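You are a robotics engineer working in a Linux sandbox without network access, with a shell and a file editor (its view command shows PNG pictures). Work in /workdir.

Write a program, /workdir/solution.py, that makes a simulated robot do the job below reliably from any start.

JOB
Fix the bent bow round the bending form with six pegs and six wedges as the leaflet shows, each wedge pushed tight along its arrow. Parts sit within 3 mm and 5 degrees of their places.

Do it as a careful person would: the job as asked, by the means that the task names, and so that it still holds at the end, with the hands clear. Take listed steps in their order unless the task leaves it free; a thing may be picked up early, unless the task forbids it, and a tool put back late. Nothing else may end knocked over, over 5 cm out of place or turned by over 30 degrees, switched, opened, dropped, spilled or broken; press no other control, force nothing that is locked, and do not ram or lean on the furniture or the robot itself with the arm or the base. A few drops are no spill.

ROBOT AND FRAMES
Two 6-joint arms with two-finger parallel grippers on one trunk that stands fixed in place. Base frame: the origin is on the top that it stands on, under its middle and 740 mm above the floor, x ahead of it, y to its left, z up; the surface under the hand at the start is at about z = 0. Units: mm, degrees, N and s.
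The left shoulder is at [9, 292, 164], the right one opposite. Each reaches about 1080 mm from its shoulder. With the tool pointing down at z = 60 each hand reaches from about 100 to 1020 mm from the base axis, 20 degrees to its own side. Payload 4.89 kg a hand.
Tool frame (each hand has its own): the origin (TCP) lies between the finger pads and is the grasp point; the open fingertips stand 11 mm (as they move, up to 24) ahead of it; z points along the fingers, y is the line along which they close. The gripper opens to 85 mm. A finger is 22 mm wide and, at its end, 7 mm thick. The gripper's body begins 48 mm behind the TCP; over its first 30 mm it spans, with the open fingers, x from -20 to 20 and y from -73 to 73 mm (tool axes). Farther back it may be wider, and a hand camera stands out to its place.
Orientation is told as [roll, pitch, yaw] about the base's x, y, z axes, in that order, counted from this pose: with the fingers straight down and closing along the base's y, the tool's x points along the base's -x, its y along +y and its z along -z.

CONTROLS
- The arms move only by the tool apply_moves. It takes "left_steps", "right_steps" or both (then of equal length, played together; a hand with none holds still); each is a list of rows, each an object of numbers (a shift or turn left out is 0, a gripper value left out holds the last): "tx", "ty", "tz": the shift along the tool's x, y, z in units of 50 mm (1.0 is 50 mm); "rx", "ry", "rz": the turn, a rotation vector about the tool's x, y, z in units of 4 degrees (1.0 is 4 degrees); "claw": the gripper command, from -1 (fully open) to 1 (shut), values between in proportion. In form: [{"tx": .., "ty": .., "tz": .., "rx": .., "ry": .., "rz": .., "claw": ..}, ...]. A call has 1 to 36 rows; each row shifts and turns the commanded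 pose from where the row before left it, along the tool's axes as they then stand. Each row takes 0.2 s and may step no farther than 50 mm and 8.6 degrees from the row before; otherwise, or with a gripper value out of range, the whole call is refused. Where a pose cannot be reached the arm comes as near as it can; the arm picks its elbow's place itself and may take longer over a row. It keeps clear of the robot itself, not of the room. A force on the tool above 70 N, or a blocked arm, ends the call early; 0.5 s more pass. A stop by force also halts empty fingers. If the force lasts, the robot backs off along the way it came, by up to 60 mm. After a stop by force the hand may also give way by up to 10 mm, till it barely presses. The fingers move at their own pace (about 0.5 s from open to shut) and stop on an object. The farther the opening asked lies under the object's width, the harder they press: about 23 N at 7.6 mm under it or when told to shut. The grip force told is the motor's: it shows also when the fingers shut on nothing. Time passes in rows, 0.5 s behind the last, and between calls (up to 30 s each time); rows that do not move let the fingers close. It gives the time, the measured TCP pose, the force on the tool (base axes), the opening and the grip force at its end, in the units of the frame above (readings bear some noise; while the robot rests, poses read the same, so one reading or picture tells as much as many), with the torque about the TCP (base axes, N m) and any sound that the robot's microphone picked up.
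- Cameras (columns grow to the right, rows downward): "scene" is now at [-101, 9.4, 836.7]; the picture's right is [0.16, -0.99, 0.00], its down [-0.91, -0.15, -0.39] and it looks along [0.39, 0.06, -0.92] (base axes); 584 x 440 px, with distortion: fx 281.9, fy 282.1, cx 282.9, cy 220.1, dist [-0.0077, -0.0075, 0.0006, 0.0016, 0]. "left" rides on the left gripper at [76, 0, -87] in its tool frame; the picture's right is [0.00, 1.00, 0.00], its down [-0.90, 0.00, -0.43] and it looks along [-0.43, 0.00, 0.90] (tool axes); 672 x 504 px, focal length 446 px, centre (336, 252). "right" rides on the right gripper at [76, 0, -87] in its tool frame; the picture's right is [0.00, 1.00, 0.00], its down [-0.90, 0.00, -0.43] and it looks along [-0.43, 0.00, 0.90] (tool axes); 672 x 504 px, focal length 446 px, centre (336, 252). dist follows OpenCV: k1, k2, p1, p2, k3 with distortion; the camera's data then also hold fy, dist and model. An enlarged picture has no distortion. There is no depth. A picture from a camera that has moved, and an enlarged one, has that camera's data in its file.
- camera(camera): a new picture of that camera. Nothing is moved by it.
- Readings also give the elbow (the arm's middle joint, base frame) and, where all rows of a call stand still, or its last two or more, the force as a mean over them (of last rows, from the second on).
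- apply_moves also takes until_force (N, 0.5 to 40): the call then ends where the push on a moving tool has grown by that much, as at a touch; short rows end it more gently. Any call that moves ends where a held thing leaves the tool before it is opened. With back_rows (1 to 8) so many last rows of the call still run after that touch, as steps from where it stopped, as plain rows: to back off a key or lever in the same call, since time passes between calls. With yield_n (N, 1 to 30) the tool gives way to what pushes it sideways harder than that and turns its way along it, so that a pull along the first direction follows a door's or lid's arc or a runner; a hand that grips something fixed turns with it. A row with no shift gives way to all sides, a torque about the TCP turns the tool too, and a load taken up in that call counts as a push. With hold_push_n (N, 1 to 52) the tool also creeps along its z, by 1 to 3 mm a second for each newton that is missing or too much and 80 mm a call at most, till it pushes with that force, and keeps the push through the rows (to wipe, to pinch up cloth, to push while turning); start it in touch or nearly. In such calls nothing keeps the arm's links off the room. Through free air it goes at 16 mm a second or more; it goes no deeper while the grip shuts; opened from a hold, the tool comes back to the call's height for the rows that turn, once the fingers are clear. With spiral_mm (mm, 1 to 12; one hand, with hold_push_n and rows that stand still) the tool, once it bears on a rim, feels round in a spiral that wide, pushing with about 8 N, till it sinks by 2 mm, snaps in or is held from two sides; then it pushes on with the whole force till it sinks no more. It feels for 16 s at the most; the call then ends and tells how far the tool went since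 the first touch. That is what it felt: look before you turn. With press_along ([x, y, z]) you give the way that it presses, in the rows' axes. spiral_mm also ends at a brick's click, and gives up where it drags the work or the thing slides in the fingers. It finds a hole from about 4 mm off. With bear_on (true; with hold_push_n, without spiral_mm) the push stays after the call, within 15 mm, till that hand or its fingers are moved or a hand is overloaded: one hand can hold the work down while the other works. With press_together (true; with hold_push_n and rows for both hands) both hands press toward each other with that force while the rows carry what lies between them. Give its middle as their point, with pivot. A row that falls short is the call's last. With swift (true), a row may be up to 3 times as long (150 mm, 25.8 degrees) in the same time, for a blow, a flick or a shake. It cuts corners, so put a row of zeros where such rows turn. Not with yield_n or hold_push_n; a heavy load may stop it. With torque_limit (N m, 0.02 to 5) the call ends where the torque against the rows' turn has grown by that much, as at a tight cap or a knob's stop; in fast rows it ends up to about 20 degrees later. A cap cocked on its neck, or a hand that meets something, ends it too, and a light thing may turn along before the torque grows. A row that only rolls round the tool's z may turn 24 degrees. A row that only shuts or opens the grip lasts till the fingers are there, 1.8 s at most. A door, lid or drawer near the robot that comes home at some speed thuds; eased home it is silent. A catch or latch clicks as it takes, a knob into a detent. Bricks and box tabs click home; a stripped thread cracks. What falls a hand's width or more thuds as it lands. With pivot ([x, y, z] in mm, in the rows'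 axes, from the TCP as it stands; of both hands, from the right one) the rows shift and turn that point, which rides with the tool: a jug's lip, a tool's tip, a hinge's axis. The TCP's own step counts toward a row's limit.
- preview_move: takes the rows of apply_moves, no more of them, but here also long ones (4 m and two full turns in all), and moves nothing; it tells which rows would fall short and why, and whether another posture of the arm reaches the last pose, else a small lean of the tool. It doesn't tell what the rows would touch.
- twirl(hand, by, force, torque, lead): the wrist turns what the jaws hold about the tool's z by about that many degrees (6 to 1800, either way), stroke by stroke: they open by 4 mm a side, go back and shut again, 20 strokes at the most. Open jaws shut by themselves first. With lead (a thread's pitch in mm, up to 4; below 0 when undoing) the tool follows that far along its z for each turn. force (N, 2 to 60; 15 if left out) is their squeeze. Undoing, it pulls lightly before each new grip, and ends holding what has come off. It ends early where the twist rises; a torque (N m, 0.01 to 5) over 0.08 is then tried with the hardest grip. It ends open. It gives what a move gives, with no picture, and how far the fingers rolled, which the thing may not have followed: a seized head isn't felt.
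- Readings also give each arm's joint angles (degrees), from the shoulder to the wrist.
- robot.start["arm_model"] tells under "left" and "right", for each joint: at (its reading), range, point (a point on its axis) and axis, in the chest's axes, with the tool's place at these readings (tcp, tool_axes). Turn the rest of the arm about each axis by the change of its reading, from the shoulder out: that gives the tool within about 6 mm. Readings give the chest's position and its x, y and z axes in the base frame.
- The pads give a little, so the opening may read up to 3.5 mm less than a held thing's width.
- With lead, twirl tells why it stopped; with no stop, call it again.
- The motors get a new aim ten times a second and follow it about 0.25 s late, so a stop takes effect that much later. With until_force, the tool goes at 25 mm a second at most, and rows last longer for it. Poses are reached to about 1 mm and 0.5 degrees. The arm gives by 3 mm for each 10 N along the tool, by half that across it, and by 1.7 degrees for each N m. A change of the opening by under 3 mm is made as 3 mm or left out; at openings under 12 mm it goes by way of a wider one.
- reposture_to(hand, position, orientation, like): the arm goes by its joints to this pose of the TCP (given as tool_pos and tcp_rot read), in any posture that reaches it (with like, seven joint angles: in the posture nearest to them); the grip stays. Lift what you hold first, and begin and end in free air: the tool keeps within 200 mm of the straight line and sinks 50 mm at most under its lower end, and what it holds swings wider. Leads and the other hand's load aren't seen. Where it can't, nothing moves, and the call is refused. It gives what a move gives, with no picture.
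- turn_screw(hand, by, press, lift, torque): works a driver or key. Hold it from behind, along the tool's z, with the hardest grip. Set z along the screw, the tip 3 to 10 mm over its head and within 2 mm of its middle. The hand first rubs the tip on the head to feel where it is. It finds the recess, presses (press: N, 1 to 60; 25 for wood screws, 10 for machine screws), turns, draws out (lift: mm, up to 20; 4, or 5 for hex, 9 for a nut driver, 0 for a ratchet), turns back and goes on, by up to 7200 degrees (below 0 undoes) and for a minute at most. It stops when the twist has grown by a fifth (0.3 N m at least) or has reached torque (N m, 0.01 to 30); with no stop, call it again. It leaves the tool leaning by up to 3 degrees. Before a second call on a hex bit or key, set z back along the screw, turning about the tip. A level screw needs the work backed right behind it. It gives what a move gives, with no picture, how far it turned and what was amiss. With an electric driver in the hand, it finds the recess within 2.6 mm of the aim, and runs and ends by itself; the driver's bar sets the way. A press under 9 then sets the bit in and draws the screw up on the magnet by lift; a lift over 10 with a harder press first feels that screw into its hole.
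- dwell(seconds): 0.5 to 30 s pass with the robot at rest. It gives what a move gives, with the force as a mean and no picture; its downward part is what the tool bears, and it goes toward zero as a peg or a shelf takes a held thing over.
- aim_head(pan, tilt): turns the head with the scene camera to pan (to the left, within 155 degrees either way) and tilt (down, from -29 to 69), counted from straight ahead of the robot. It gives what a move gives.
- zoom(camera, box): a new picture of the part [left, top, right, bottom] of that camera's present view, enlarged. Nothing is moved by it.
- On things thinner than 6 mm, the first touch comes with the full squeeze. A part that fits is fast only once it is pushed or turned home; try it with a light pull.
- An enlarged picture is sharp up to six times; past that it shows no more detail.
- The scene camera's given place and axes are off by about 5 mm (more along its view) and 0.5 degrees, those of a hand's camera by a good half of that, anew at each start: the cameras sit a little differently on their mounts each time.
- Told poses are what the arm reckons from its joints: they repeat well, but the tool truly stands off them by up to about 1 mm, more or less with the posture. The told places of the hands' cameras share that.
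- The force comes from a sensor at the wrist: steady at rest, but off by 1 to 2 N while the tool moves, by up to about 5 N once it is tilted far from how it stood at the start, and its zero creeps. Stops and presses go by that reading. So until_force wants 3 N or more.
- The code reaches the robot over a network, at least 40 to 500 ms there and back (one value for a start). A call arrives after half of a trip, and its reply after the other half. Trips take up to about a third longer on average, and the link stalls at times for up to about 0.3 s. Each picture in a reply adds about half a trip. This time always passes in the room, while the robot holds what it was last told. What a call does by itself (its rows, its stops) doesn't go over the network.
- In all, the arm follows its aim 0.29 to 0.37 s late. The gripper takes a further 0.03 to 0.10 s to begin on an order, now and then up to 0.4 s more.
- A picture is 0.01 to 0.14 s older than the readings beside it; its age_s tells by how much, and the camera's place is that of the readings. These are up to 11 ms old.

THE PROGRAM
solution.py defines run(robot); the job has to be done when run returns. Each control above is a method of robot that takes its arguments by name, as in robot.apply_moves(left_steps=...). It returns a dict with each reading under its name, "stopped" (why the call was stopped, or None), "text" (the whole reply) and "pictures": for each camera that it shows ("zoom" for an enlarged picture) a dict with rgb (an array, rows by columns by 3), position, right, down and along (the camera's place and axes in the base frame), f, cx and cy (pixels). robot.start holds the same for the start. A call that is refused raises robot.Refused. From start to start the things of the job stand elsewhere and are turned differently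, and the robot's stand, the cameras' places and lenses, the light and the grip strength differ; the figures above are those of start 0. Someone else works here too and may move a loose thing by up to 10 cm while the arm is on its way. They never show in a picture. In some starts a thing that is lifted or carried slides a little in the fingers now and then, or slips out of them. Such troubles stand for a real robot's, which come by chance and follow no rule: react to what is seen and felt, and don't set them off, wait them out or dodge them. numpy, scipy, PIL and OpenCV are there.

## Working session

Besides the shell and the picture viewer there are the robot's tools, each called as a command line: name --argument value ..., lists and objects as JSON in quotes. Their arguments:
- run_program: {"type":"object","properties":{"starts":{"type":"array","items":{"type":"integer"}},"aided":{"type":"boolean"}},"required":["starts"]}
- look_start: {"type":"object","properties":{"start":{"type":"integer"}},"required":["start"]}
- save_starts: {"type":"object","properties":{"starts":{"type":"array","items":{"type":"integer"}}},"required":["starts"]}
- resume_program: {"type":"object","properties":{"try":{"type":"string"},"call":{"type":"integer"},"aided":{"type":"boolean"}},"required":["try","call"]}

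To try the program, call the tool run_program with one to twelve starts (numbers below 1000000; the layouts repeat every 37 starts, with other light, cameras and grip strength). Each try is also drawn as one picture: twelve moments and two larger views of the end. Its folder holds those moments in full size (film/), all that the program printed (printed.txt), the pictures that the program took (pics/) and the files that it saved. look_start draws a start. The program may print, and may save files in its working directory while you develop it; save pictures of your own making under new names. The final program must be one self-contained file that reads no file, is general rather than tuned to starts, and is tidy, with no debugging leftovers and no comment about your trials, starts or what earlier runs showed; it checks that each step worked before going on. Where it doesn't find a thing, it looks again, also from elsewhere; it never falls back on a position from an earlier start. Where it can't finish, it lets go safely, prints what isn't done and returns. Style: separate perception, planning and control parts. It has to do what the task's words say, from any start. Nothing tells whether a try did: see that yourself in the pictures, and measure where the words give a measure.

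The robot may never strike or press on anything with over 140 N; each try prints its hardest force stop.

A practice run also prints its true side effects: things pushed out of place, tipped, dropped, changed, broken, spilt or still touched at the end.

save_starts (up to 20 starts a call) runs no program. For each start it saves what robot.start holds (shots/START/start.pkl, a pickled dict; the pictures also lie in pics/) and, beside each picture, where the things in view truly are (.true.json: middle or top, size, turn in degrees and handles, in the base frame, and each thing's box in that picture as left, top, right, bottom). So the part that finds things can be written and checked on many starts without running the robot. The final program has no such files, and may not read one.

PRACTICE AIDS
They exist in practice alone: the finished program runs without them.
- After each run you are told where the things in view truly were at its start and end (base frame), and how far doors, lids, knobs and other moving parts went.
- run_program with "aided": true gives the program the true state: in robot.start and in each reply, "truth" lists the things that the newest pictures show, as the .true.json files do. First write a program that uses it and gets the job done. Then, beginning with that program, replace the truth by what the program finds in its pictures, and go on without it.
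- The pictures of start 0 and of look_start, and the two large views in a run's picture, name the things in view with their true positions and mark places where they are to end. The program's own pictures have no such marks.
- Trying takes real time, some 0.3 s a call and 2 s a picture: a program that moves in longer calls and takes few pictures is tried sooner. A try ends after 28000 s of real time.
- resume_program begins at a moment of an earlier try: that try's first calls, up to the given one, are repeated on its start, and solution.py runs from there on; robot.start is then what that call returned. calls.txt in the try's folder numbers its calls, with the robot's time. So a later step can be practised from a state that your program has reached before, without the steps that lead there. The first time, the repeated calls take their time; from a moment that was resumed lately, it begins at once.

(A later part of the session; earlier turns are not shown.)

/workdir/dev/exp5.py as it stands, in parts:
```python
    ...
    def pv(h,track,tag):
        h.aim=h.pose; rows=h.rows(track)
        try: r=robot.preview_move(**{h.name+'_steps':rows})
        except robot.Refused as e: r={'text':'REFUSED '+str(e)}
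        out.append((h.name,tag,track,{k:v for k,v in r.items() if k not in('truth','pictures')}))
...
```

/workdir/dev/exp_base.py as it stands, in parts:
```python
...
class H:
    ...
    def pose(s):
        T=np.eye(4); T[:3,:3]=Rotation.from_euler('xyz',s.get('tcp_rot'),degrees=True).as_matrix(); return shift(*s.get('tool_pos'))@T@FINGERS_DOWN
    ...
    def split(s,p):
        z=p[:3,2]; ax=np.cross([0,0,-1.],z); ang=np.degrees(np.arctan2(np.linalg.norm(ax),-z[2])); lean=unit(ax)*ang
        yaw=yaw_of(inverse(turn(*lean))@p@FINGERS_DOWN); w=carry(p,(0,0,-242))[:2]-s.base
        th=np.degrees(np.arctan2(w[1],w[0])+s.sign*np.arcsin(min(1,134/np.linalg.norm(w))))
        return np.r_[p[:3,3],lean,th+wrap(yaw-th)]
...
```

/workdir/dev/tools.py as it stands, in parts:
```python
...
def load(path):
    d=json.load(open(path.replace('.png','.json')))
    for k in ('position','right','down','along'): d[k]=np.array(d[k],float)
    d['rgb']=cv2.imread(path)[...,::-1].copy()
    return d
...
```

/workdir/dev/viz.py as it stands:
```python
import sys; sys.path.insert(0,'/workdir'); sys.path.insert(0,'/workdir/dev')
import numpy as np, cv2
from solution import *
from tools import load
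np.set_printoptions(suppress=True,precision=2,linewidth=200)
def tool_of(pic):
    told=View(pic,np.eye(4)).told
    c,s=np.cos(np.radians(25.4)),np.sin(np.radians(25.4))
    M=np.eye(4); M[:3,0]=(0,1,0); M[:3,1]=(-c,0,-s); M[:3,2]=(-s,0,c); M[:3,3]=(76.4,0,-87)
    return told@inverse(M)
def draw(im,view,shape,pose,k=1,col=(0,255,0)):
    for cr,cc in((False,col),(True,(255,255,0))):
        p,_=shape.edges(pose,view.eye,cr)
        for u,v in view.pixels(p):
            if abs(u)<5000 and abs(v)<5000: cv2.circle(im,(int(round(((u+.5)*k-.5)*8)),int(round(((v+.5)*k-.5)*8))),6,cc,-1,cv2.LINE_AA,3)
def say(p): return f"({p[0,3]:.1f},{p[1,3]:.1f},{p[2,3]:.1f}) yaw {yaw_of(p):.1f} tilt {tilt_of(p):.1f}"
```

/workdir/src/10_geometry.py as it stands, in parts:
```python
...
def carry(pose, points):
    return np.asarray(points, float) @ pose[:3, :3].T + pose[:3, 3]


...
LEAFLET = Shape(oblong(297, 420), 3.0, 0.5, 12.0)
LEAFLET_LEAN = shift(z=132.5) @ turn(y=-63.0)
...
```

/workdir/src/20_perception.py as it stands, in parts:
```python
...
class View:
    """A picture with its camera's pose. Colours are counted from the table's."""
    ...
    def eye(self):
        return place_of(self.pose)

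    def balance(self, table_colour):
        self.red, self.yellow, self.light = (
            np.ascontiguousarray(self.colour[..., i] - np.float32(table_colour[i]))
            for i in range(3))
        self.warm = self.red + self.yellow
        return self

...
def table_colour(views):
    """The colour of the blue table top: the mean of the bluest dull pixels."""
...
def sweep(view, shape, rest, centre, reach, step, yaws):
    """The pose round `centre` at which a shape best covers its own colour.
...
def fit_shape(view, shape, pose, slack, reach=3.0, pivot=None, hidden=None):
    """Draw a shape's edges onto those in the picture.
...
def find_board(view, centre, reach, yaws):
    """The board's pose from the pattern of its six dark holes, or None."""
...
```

```bash
cd /workdir && python3 - <<'E'
import pickle,numpy as np,re
out,Rp=pickle.load(open('runs/012_start25/pv.pkl','rb'))
print(out[0][3]); print([o[3] for o in out if 'short' not in o[3]['text']][:1])
for name,tag,track,r in out:
    t=r['text']; m=re.search(r'\(row (\d+): (.*?);',t)
    if not m: print(tag,t[:60]); continue
    k=int(m.group(1)); p=track[k-1]; rows=re.search(r'row ([\d, ]+) \(',t).group(1).split(', ')
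    w=p[:3,3]-242*p[:3,2]
    print(tag,'first',k,'of',len(track),'n',len(rows),'tcp',np.round(p[:3,3]),'r %.0f wr %.0f'%(np.hypot(p[0,3]-60,p[1,3]+420),np.hypot(w[0]-60,w[1]+420)),m.group(2)[8:50])
E
```

```text
{'stopped': None, 'text': "right hand would fall short: row 19, 20, 21, 22, 23, 24, 25, 26, 27, 28, 29, 30, 31, 32, 33 (row 19: the arm would meet the robot's body; short by 13.0 mm and 0.0 degrees; no clear posture reaches the last pose from here)", 'right hand would fall short': "row 19, 20, 21, 22, 23, 24, 25, 26, 27, 28, 29, 30, 31, 32, 33 (row 19: the arm would meet the robot's body; short by 13.0 mm and 0.0 degrees; no clear posture reaches the last pose from here)"}
[{'stopped': None, 'text': 'every row is in reach', 'every row is in reach': ''}]
(24, -150, (0, 0)) first 19 of 33 n 15 tcp [ 289. -349.   24.] r 240 wr 240 would meet the robot's body
(24, -150, (0, 30)) first 32 of 34 n 3 tcp [ 175. -385.   24.] r 120 wr 238 would meet the robot's body
(24, -150, (0, -30)) first 6 of 34 n 29 tcp [ 423. -308.   24.] r 380 wr 267 would meet the robot's body
(24, -150, (30, 0)) first 20 of 34 n 15 tcp [ 289. -349.   24.] r 240 wr 235 would meet the robot's body
(24, -150, (-30, 0)) first 24 of 34 n 11 tcp [ 251. -361.   24.] r 200 wr 263 would meet the robot's body
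(24, -150, (0, 50)) first 34 of 34 n 1 tcp [ 156. -390.   24.] r 100 wr 282 would meet the robot's body
(24, -90, (0, 0)) first 18 of 32 n 15 tcp [ 289. -349.   24.] r 240 wr 240 would meet the robot's body
(24, -90, (0, 30)) first 30 of 32 n 3 tcp [ 175. -385.   24.] r 120 wr 238 would meet the robot's body
(24, -90, (0, -30)) first 4 of 32 n 29 tcp [ 423. -308.   24.] r 380 wr 267 would meet the robot's body
(24, -90, (30, 0)) first 18 of 32 n 15 tcp [ 289. -349.   24.] r 240 wr 235 would meet the robot's body
(24, -90, (-30, 0)) first 22 of 32 n 11 tcp [ 251. -361.   24.] r 200 wr 263 would meet the robot's body
(24, -90, (0, 50)) first 31 of 33 n 3 tcp [ 175. -385.   24.] r 120 wr 302 would meet the robot's body
(24, 0, (0, 0)) first 15 of 30 n 16 tcp [ 299. -346.   24.] r 250 wr 250 would meet the robot's body
(24, 0, (0, 30)) first 27 of 30 n 4 tcp [ 184. -382.   24.] r 130 wr 248 would meet the robot's body
(24, 0, (0, -30)) first 2 of 30 n 29 tcp [ 423. -308.   24.] r 380 wr 267 would meet the robot's body
(24, 0, (30, 0)) first 16 of 30 n 15 tcp [ 289. -349.   24.] r 240 wr 235 would meet the robot's body
(24, 0, (-30, 0)) first 20 of 30 n 11 tcp [ 251. -361.   24.] r 200 wr 263 would meet the robot's body
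(24, 0, (0, 50)) first 31 of 31 n 1 tcp [ 156. -390.   24.] r 100 wr 282 would meet the robot's body
(24, 90, (0, 0)) first 18 of 32 n 15 tcp [ 289. -349.   24.] r 240 wr 240 would meet the robot's body
(24, 90, (0, 30)) first 31 of 33 n 3 tcp [ 175. -385.   24.] r 120 wr 238 would meet the robot's body
(24, 90, (0, -30)) first 5 of 33 n 29 tcp [ 423. -308.   24.] r 380 wr 267 would meet the robot's body
(24, 90, (30, 0)) first 19 of 33 n 15 tcp [ 289. -349.   24.] r 240 wr 235 would meet the robot's body
(24, 90, (-30, 0)) first 23 of 33 n 11 tcp [ 251. -361.   24.] r 200 wr 263 would meet the robot's body
(24, 90, (0, 50)) first 31 of 33 n 3 tcp [ 175. -385.   24.] r 120 wr 302 would meet the robot's body
(24, 140, (0, 0)) first 19 of 33 n 15 tcp [ 289. -349.   24.] r 240 wr 240 would meet the robot's body
(24, 140, (0, 30)) first 32 of 34 n 3 tcp [ 175. -385.   24.] r 120 wr 238 would meet the robot's body
(24, 140, (0, -30)) first 6 of 34 n 29 tcp [ 423. -308.   24.] r 380 wr 267 would meet the robot's body
(24, 140, (30, 0)) first 14 of 34 n 21 tcp [ 347. -331.   24.] r 300 wr 288 at its end (1 is at the shoulder)
(24, 140, (-30, 0)) first 25 of 34 n 10 tcp [ 242. -364.   24.] r 190 wr 254 would meet the robot's body
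(24, 140, (0, 50)) first 32 of 34 n 3 tcp [ 175. -385.   24.] r 120 wr 302 would meet the robot's body
(100, -150, (0, 0)) first 24 of 33 n 10 tcp [ 242. -364.  100.] r 190 wr 190 would meet the robot's body
(100, -90, (0, 0)) first 22 of 32 n 11 tcp [ 251. -361.  100.] r 200 wr 200 would meet the robot's body
(100, 0, (0, 0)) first 19 of 30 n 12 tcp [ 261. -358.  100.] r 210 wr 210 would meet the robot's body
(100, 90, (0, 0)) first 22 of 32 n 11 tcp [ 251. -361.  100.] r 200 wr 200 would meet the robot's body
(100, 140, (0, 0)) first 24 of 33 n 10 tcp [ 242. -364.  100.] r 190 wr 190 would meet the robot's body
(180, -150, (0, 0)) first 25 of 33 n 9 tcp [ 232. -367.  180.] r 180 wr 180 would meet the robot's body
(180, -150, (0, 30)) first 31 of 34 n 4 tcp [ 184. -382.  180.] r 130 wr 248 would meet the robot's body
(180, -150, (0, -30)) first 20 of 34 n 15 tcp [ 289. -349.  180.] r 240 wr 129 can't take that pose from this posture
(180, -150, (30, 0)) first 22 of 34 n 13 tcp [ 270. -355.  180.] r 220 wr 218 would meet the robot's body
(180, -150, (-30, 0)) first 34 of 34 n 1 tcp [ 156. -390.  180.] r 100 wr 178 would meet the robot's body
(180, -150, (0, 50)) first 33 of 34 n 2 tcp [ 165. -387.  180.] r 110 wr 292 would meet the robot's body
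(180, -90, (0, 0)) first 24 of 32 n 9 tcp [ 232. -367.  180.] r 180 wr 180 would meet the robot's body
(180, -90, (0, 30)) first 29 of 32 n 4 tcp [ 184. -382.  180.] r 130 wr 248 would meet the robot's body
(180, -90, (0, -30)) first 17 of 32 n 16 tcp [ 299. -346.  180.] r 250 wr 139 would meet the robot's body
(180, -90, (30, 0)) first 20 of 32 n 13 tcp [ 270. -355.  180.] r 220 wr 218 would meet the robot's body
(180, -90, (-30, 0)) first 30 of 32 n 3 tcp [ 175. -385.  180.] r 120 wr 194 would meet the robot's body
(180, -90, (0, 50)) first 31 of 33 n 3 tcp [ 175. -385.  180.] r 120 wr 302 would meet the robot's body
(180, 0, (0, 0)) first 23 of 30 n 8 tcp [ 222. -370.  180.] r 170 wr 170 would meet the robot's body
(180, 0, (0, 30)) first 27 of 30 n 4 tcp [ 184. -382.  180.] r 130 wr 248 would meet the robot's body
(180, 0, (0, -30)) first 14 of 30 n 17 tcp [ 308. -343.  180.] r 260 wr 149 would meet the robot's body
(180, 0, (30, 0)) first 19 of 30 n 12 tcp [ 261. -358.  180.] r 210 wr 209 would meet the robot's body
(180, 0, (-30, 0)) every row is in reach
(180, 0, (0, 50)) first 30 of 31 n 2 tcp [ 165. -387.  180.] r 110 wr 292 would meet the robot's body
(180, 90, (0, 0)) first 24 of 32 n 9 tcp [ 232. -367.  180.] r 180 wr 180 would meet the robot's body
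(180, 90, (0, 30)) first 30 of 33 n 4 tcp [ 184. -382.  180.] r 130 wr 248 would meet the robot's body
(180, 90, (0, -30)) first 18 of 33 n 16 tcp [ 299. -346.  180.] r 250 wr 139 would meet the robot's body
(180, 90, (30, 0)) first 21 of 33 n 13 tcp [ 270. -355.  180.] r 220 wr 218 would meet the robot's body
(180, 90, (-30, 0)) first 31 of 33 n 3 tcp [ 175. -385.  180.] r 120 wr 194 would meet the robot's body
(180, 90, (0, 50)) first 31 of 33 n 3 tcp [ 175. -385.  180.] r 120 wr 302 would meet the robot's body
(180, 140, (0, 0)) first 27 of 33 n 7 tcp [ 213. -373.  180.] r 160 wr 160 at its end (1 is at the shoulder)
(180, 140, (0, 30)) first 32 of 34 n 3 tcp [ 175. -385.  180.] r 120 wr 238 would meet the robot's body
(180, 140, (0, -30)) first 20 of 34 n 15 tcp [ 289. -349.  180.] r 240 wr 129 at its end (1 is at the shoulder)
(180, 140, (30, 0)) first 14 of 34 n 21 tcp [ 347. -331.  180.] r 300 wr 288 at its end (1 is at the shoulder)
(180, 140, (-30, 0)) first 33 of 34 n 2 tcp [ 165. -387.  180.] r 110 wr 186 would meet the robot's body
(180, 140, (0, 50)) first 32 of 34 n 3 tcp [ 175. -385.  180.] r 120 wr 302 would meet the robot's body
(260, -150, (0, 0)) first 27 of 33 n 7 tcp [ 213. -373.  260.] r 160 wr 160 would meet the robot's body
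(260, -90, (0, 0)) first 26 of 32 n 7 tcp [ 213. -373.  260.] r 160 wr 160 would meet the robot's body
(260, 0, (0, 0)) first 24 of 30 n 7 tcp [ 213. -373.  260.] r 160 wr 160 would meet the robot's body
(260, 90, (0, 0)) first 26 of 32 n 7 tcp [ 213. -373.  260.] r 160 wr 160 would meet the robot's body
(260, 140, (0, 0)) first 27 of 33 n 7 tcp [ 213. -373.  260.] r 160 wr 160 at its end (1 is at the shoulder)
('mast', 24, 0, 0) first 20 of 30 n 11 tcp [100.   0.  24.] r 422 wr 422 would meet the robot's body
('mast', 24, 0, -100) every row is in reach
('mast', 24, 90, 0) first 23 of 32 n 10 tcp [90.  0. 24.] r 421 wr 421 would meet the robot's body
('mast', 24, 90, -100) every row is in reach
('mast', 24, 180, 0) first 28 of 34 n 7 tcp [60.  0. 24.] r 420 wr 420 would meet the robot's body
('mast', 24, 180, -100) every row is in reach
('mast', 24, -60, 0) first 22 of 31 n 10 tcp [90.  0. 24.] r 421 wr 421 would meet the robot's body
('mast', 24, -60, -100) first 27 of 31 n 5 tcp [  40. -100.   24.] r 321 wr 321 would meet the robot's body
('mast', 120, 0, 0) first 22 of 30 n 9 tcp [ 80.   0. 120.] r 420 wr 420 would meet the robot's body
('mast', 120, 0, -100) every row is in reach
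('mast', 120, 90, 0) first 26 of 32 n 7 tcp [ 60.   0. 120.] r 420 wr 420 would meet the robot's body
('mast', 120, 90, -100) every row is in reach
('mast', 120, 180, 0) first 30 of 34 n 5 tcp [ 40.   0. 120.] r 420 wr 420 would meet the robot's body
('mast', 120, 180, -100) every row is in reach
('mast', 120, -60, 0) first 27 of 31 n 5 tcp [ 40.   0. 120.] r 420 wr 420 would meet the robot's body
('mast', 120, -60, -100) first 29 of 31 n 3 tcp [  20. -100.  120.] r 322 wr 322 would meet the robot's body
('mast', 220, 0, 0) first 24 of 30 n 7 tcp [ 60.   0. 220.] r 420 wr 420 would meet the robot's body
('mast', 220, 0, -100) every row is in reach
('mast', 220, 90, 0) first 29 of 32 n 4 tcp [ 30.   0. 220.] r 421 wr 421 would meet the robot's body
('mast', 220, 90, -100) every row is in reach
('mast', 220, 180, 0) first 32 of 34 n 3 tcp [ 20.   0. 220.] r 422 wr 422 would meet the robot's body
('mast', 220, 180, -100) every row is in reach
('mast', 220, -60, 0) first 29 of 31 n 3 tcp [ 20.   0. 220.] r 422 wr 422 would meet the robot's body
('mast', 220, -60, -100) first 31 of 31 n 1 tcp [   0. -100.  220.] r 326 wr 326 would meet the robot's body
('base', 24, -200, 40) first 17 of 31 n 15 tcp [  40. -270.   24.] r 151 wr 151 would meet the robot's body
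('base', 24, -200, 130) first 18 of 31 n 14 tcp [ 130. -280.   24.] r 157 wr 157 would meet the robot's body
('base', 24, -140, 40) first 17 of 30 n 14 tcp [  40. -280.   24.] r 141 wr 141 would meet the robot's body
('base', 24, -140, 130) first 20 of 30 n 11 tcp [ 130. -310.   24.] r 130 wr 130 would meet the other arm
('base', 24, -80, 40) first 17 of 28 n 12 tcp [  40. -300.   24.] r 122 wr 122 would meet the other arm
('base', 24, -80, 130) first 18 of 28 n 11 tcp [ 130. -310.   24.] r 130 wr 130 would meet the other arm
('base', 24, -20, 40) first 15 of 29 n 15 tcp [  40. -270.   24.] r 151 wr 151 would meet the robot's body
('base', 24, -20, 130) first 16 of 29 n 14 tcp [ 130. -280.   24.] r 157 wr 157 would meet the robot's body
('base', 24, 40, 40) first 17 of 30 n 14 tcp [  40. -280.   24.] r 141 wr 141 would meet the robot's body
('base', 24, 40, 130) first 17 of 30 n 14 tcp [ 130. -280.   24.] r 157 wr 157 would meet the other arm
('base', 120, -200, 40) first 20 of 31 n 12 tcp [  40. -300.  120.] r 122 wr 122 would meet the other arm
('base', 120, -200, 130) first 19 of 31 n 13 tcp [ 130. -290.  120.] r 148 wr 148 would meet the other arm
('base', 120, -140, 40) first 18 of 30 n 13 tcp [  40. -290.  120.] r 132 wr 132 would meet the other arm
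('base', 120, -140, 130) first 20 of 30 n 11 tcp [ 130. -310.  120.] r 130 wr 130 would meet the other arm
('base', 120, -80, 40) first 18 of 28 n 11 tcp [  40. -310.  120.] r 112 wr 112 would meet the other arm
('base', 120, -80, 130) first 18 of 28 n 11 tcp [ 130. -310.  120.] r 130 wr 130 would meet the other arm
('base', 120, -20, 40) first 18 of 29 n 12 tcp [  40. -300.  120.] r 122 wr 122 would meet the other arm
('base', 120, -20, 130) first 17 of 29 n 13 tcp [ 130. -290.  120.] r 148 wr 148 would meet the other arm
('base', 120, 40, 40) first 18 of 30 n 13 tcp [  40. -290.  120.] r 132 wr 132 would meet the other arm
('base', 120, 40, 130) first 18 of 30 n 13 tcp [ 130. -290.  120.] r 148 wr 148 would meet the other arm
```

```bash
cd /workdir && ls runs/005_start0/pics | grep -v -E "left|right" | head; for f in $(ls runs/00[45]*/pics/*zoom*.json | head -3) runs/005_start0/pics/000_scene.json; do python3 -c "
import json,sys,cv2;d=json.load(open('$f'));print({k:v for k,v in d.items()}); print(cv2.imread('$f'.replace('.json','.png')).shape)"; done; cat > dev/t_leaf.py <<'E'
from viz import *
import pickle,json
for s in range(0,37,1):
    st=pickle.load(open(f'shots/{s}/start.pkl','rb')); v=View(st['pictures']['scene'],np.eye(4)); v.balance(table_colour([v]))
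    b=find_board(v,(350,0),250,np.arange(-20,21,2))
    T=[t for t in json.load(open(f'shots/{s}/pics/000_scene.true.json'))['things'] if t['name']=='leaflet'][0]
    p,sc=sweep(v,LEAFLET,LEAFLET_LEAN,carry(b,(280,0,0)),120,10,np.arange(-8,9,4))
    f=fit_shape(v,LEAFLET,p,(15,15,0,0,0,5),10)
    print(s,say(b),'| leaf',say(f.pose),np.round(f[1:],2),round(sc,2),'true',T['centre'][:2],T['yaw'],'d',(f.pose[:2,3]-T['centre'][:2]).round(),'rel',(f.pose[:2,3]-b[:2,3]).round())
E
python3 dev/t_leaf.py | cut -c1-200 | head -20
```

```text
000_scene.json
000_scene.png
003_zoom.json
003_zoom.png
004_zoom.json
004_zoom.png
005_zoom.json
005_zoom.png
006_zoom.json
006_zoom.png
{'position': [-101.0, 9.5, 836.7], 'right': [0.1592, -0.9873, 0.0], 'down': [-0.9082, -0.1464, -0.3921], 'along': [0.3871, 0.0624, -0.9199], 'f': 1031.5, 'cx': 211.4, 'cy': 644.4, 'age_s': 0.027}
(443, 584, 3)
{'position': [-101.0, 9.5, 836.7], 'right': [0.1592, -0.9873, 0.0], 'down': [-0.9082, -0.1464, -0.3921], 'along': [0.3871, 0.0624, -0.9199], 'f': 2048.7, 'cx': 387.4, 'cy': 1169.9, 'age_s': 0.041}
(443, 584, 3)
{'position': [-101.0, 9.5, 836.7], 'right': [0.1591, -0.9873, 0.0], 'down': [-0.9082, -0.1464, -0.3921], 'along': [0.3871, 0.0624, -0.9199], 'f': 2050.9, 'cx': -124.2, 'cy': 1170.6, 'age_s': 0.031}
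(443, 584, 3)
{'position': [-101.0, 9.4, 836.7], 'right': [0.1595, -0.9872, 0.0], 'down': [-0.9082, -0.1467, -0.3921], 'along': [0.3871, 0.0625, -0.9199], 'f': 281.9, 'cx': 282.9, 'cy': 220.1, 'fy': 282.1, 'dist': [-0.0077, -0.0075, 0.0006, 0.0016, 0], 'model': 'radial', 'age_s': 0.033}
(440, 584, 3)
0 (334.5,47.5,0.0) yaw 0.0 tilt 0.0 | leaf (592.7,75.2,132.5) yaw -1.0 tilt 63.0 [0.86 1.  ] 0.52 true [622.0, 72.0] -91.0 d [-29.   3.] rel [258.  28.]
1 (360.0,47.5,0.0) yaw -2.0 tilt 0.0 | leaf (627.1,63.1,132.5) yaw -0.7 tilt 63.0 [0.9 1. ] 0.44 true [643.0, 61.0] -90.0 d [-16.   2.] rel [267.  16.]
2 (352.5,44.5,0.0) yaw 0.0 tilt 0.0 | leaf (625.9,47.9,132.5) yaw 0.8 tilt 63.0 [0.88 1.  ] 0.5 true [648.0, 45.0] -90.0 d [-22.   3.] rel [273.   3.]
3 (340.5,52.0,0.0) yaw 0.0 tilt 0.0 | leaf (604.6,62.6,132.5) yaw 2.4 tilt 63.0 [0.95 1.  ] 0.63 true [640.0, 54.0] -88.0 d [-35.   9.] rel [264.  11.]
4 (352.5,86.5,0.0) yaw -2.0 tilt 0.0 | leaf (619.6,114.7,132.5) yaw -2.5 tilt 63.0 [0.88 1.  ] 0.47 true [640.0, 125.0] -93.0 d [-20. -10.] rel [267.  28.]
5 (355.5,-74.0,0.0) yaw 0.0 tilt 0.0 | leaf (621.6,-69.8,132.5) yaw 2.0 tilt 63.0 [0.81 1.  ] 0.44 true [639.0, -52.0] -89.0 d [-17. -18.] rel [266.   4.]
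6 (345.0,49.0,0.0) yaw 0.0 tilt 0.0 | leaf (610.5,100.4,132.5) yaw 2.5 tilt 63.0 [0.93 1.  ] 0.59 true [639.0, 96.0] -88.0 d [-29.   4.] rel [265.  51.]
7 (357.0,53.5,0.0) yaw -2.0 tilt 0.0 | leaf (635.8,51.3,132.5) yaw 3.0 tilt 63.0 [0.8 1. ] 0.5 true [643.0, 43.0] -87.0 d [-7.  8.] rel [279.  -2.]
8 (351.0,-57.5,0.0) yaw 2.0 tilt 0.0 | leaf (617.0,-48.1,132.5) yaw 0.8 tilt 63.0 [0.84 1.  ] 0.48 true [644.0, -52.0] -91.0 d [-27.   4.] rel [266.   9.]
9 (292.5,101.5,0.0) yaw 0.0 tilt 0.0 | leaf (555.7,37.4,132.5) yaw 1.0 tilt 63.0 [0.85 1.  ] 0.65 true [587.0, 30.0] -88.0 d [-31.   7.] rel [263. -64.]
10 (306.0,97.0,0.0) yaw 0.0 tilt 0.0 | leaf (576.2,104.8,132.5) yaw 1.0 tilt 63.0 [0.91 1.  ] 0.69 true [597.0, 102.0] -89.0 d [-21.   3.] rel [270.   8.]
11 (349.5,58.0,0.0) yaw 0.0 tilt 0.0 | leaf (615.3,59.5,132.5) yaw -0.4 tilt 63.0 [0.87 1.  ] 0.46 true [641.0, 45.0] -90.0 d [-26.  15.] rel [266.   2.]
12 (363.0,46.0,0.0) yaw 0.0 tilt 0.0 | leaf (620.0,13.7,132.5) yaw 1.4 tilt 63.0 [0.72 1.  ] 0.43 true [622.0, 16.0] -89.0 d [-2. -2.] rel [257. -32.]
13 (345.0,47.5,0.0) yaw -2.0 tilt 0.0 | leaf (599.5,57.0,132.5) yaw 1.1 tilt 63.0 [0.93 1.  ] 0.66 true [620.0, 56.0] -89.0 d [-20.   1.] rel [255.   9.]
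14 (348.0,49.0,0.0) yaw 0.0 tilt 0.0 | leaf (606.3,62.5,132.5) yaw -1.2 tilt 63.0 [0.78 1.  ] 0.42 true [620.0, 60.0] -92.0 d [-14.   2.] rel [258.  13.]
15 (346.5,41.5,0.0) yaw 0.0 tilt 0.0 | leaf (613.0,48.1,132.5) yaw 1.3 tilt 63.0 [0.89 1.  ] 0.66 true [643.0, 51.0] -89.0 d [-30.  -3.] rel [267.   7.]
16 (349.5,101.5,0.0) yaw 0.0 tilt 0.0 | leaf (612.6,109.5,132.5) yaw 0.6 tilt 63.0 [0.89 1.  ] 0.53 true [626.0, 101.0] -90.0 d [-13.   9.] rel [263.   8.]
17 (354.0,-68.0,0.0) yaw -2.0 tilt 0.0 | leaf (626.6,-83.0,132.5) yaw 2.3 tilt 63.0 [0.7 1. ] 0.35 true [641.0, -64.0] -91.0 d [-14. -19.] rel [273. -15.]
18 (295.5,-3.5,0.0) yaw 0.0 tilt 0.0 | leaf (561.3,-0.8,132.5) yaw 0.2 tilt 63.0 [0.82 1.  ] 0.58 true [590.0, -2.0] -90.0 d [-29.   1.] rel [266.   3.]
19 (291.0,1.0,0.0) yaw 0.0 tilt 0.0 | leaf (556.1,6.6,132.5) yaw 1.2 tilt 63.0 [0.9 1. ] 0.57 true [591.0, -5.0] -90.0 d [-35.  12.] rel [265.   6.]
```

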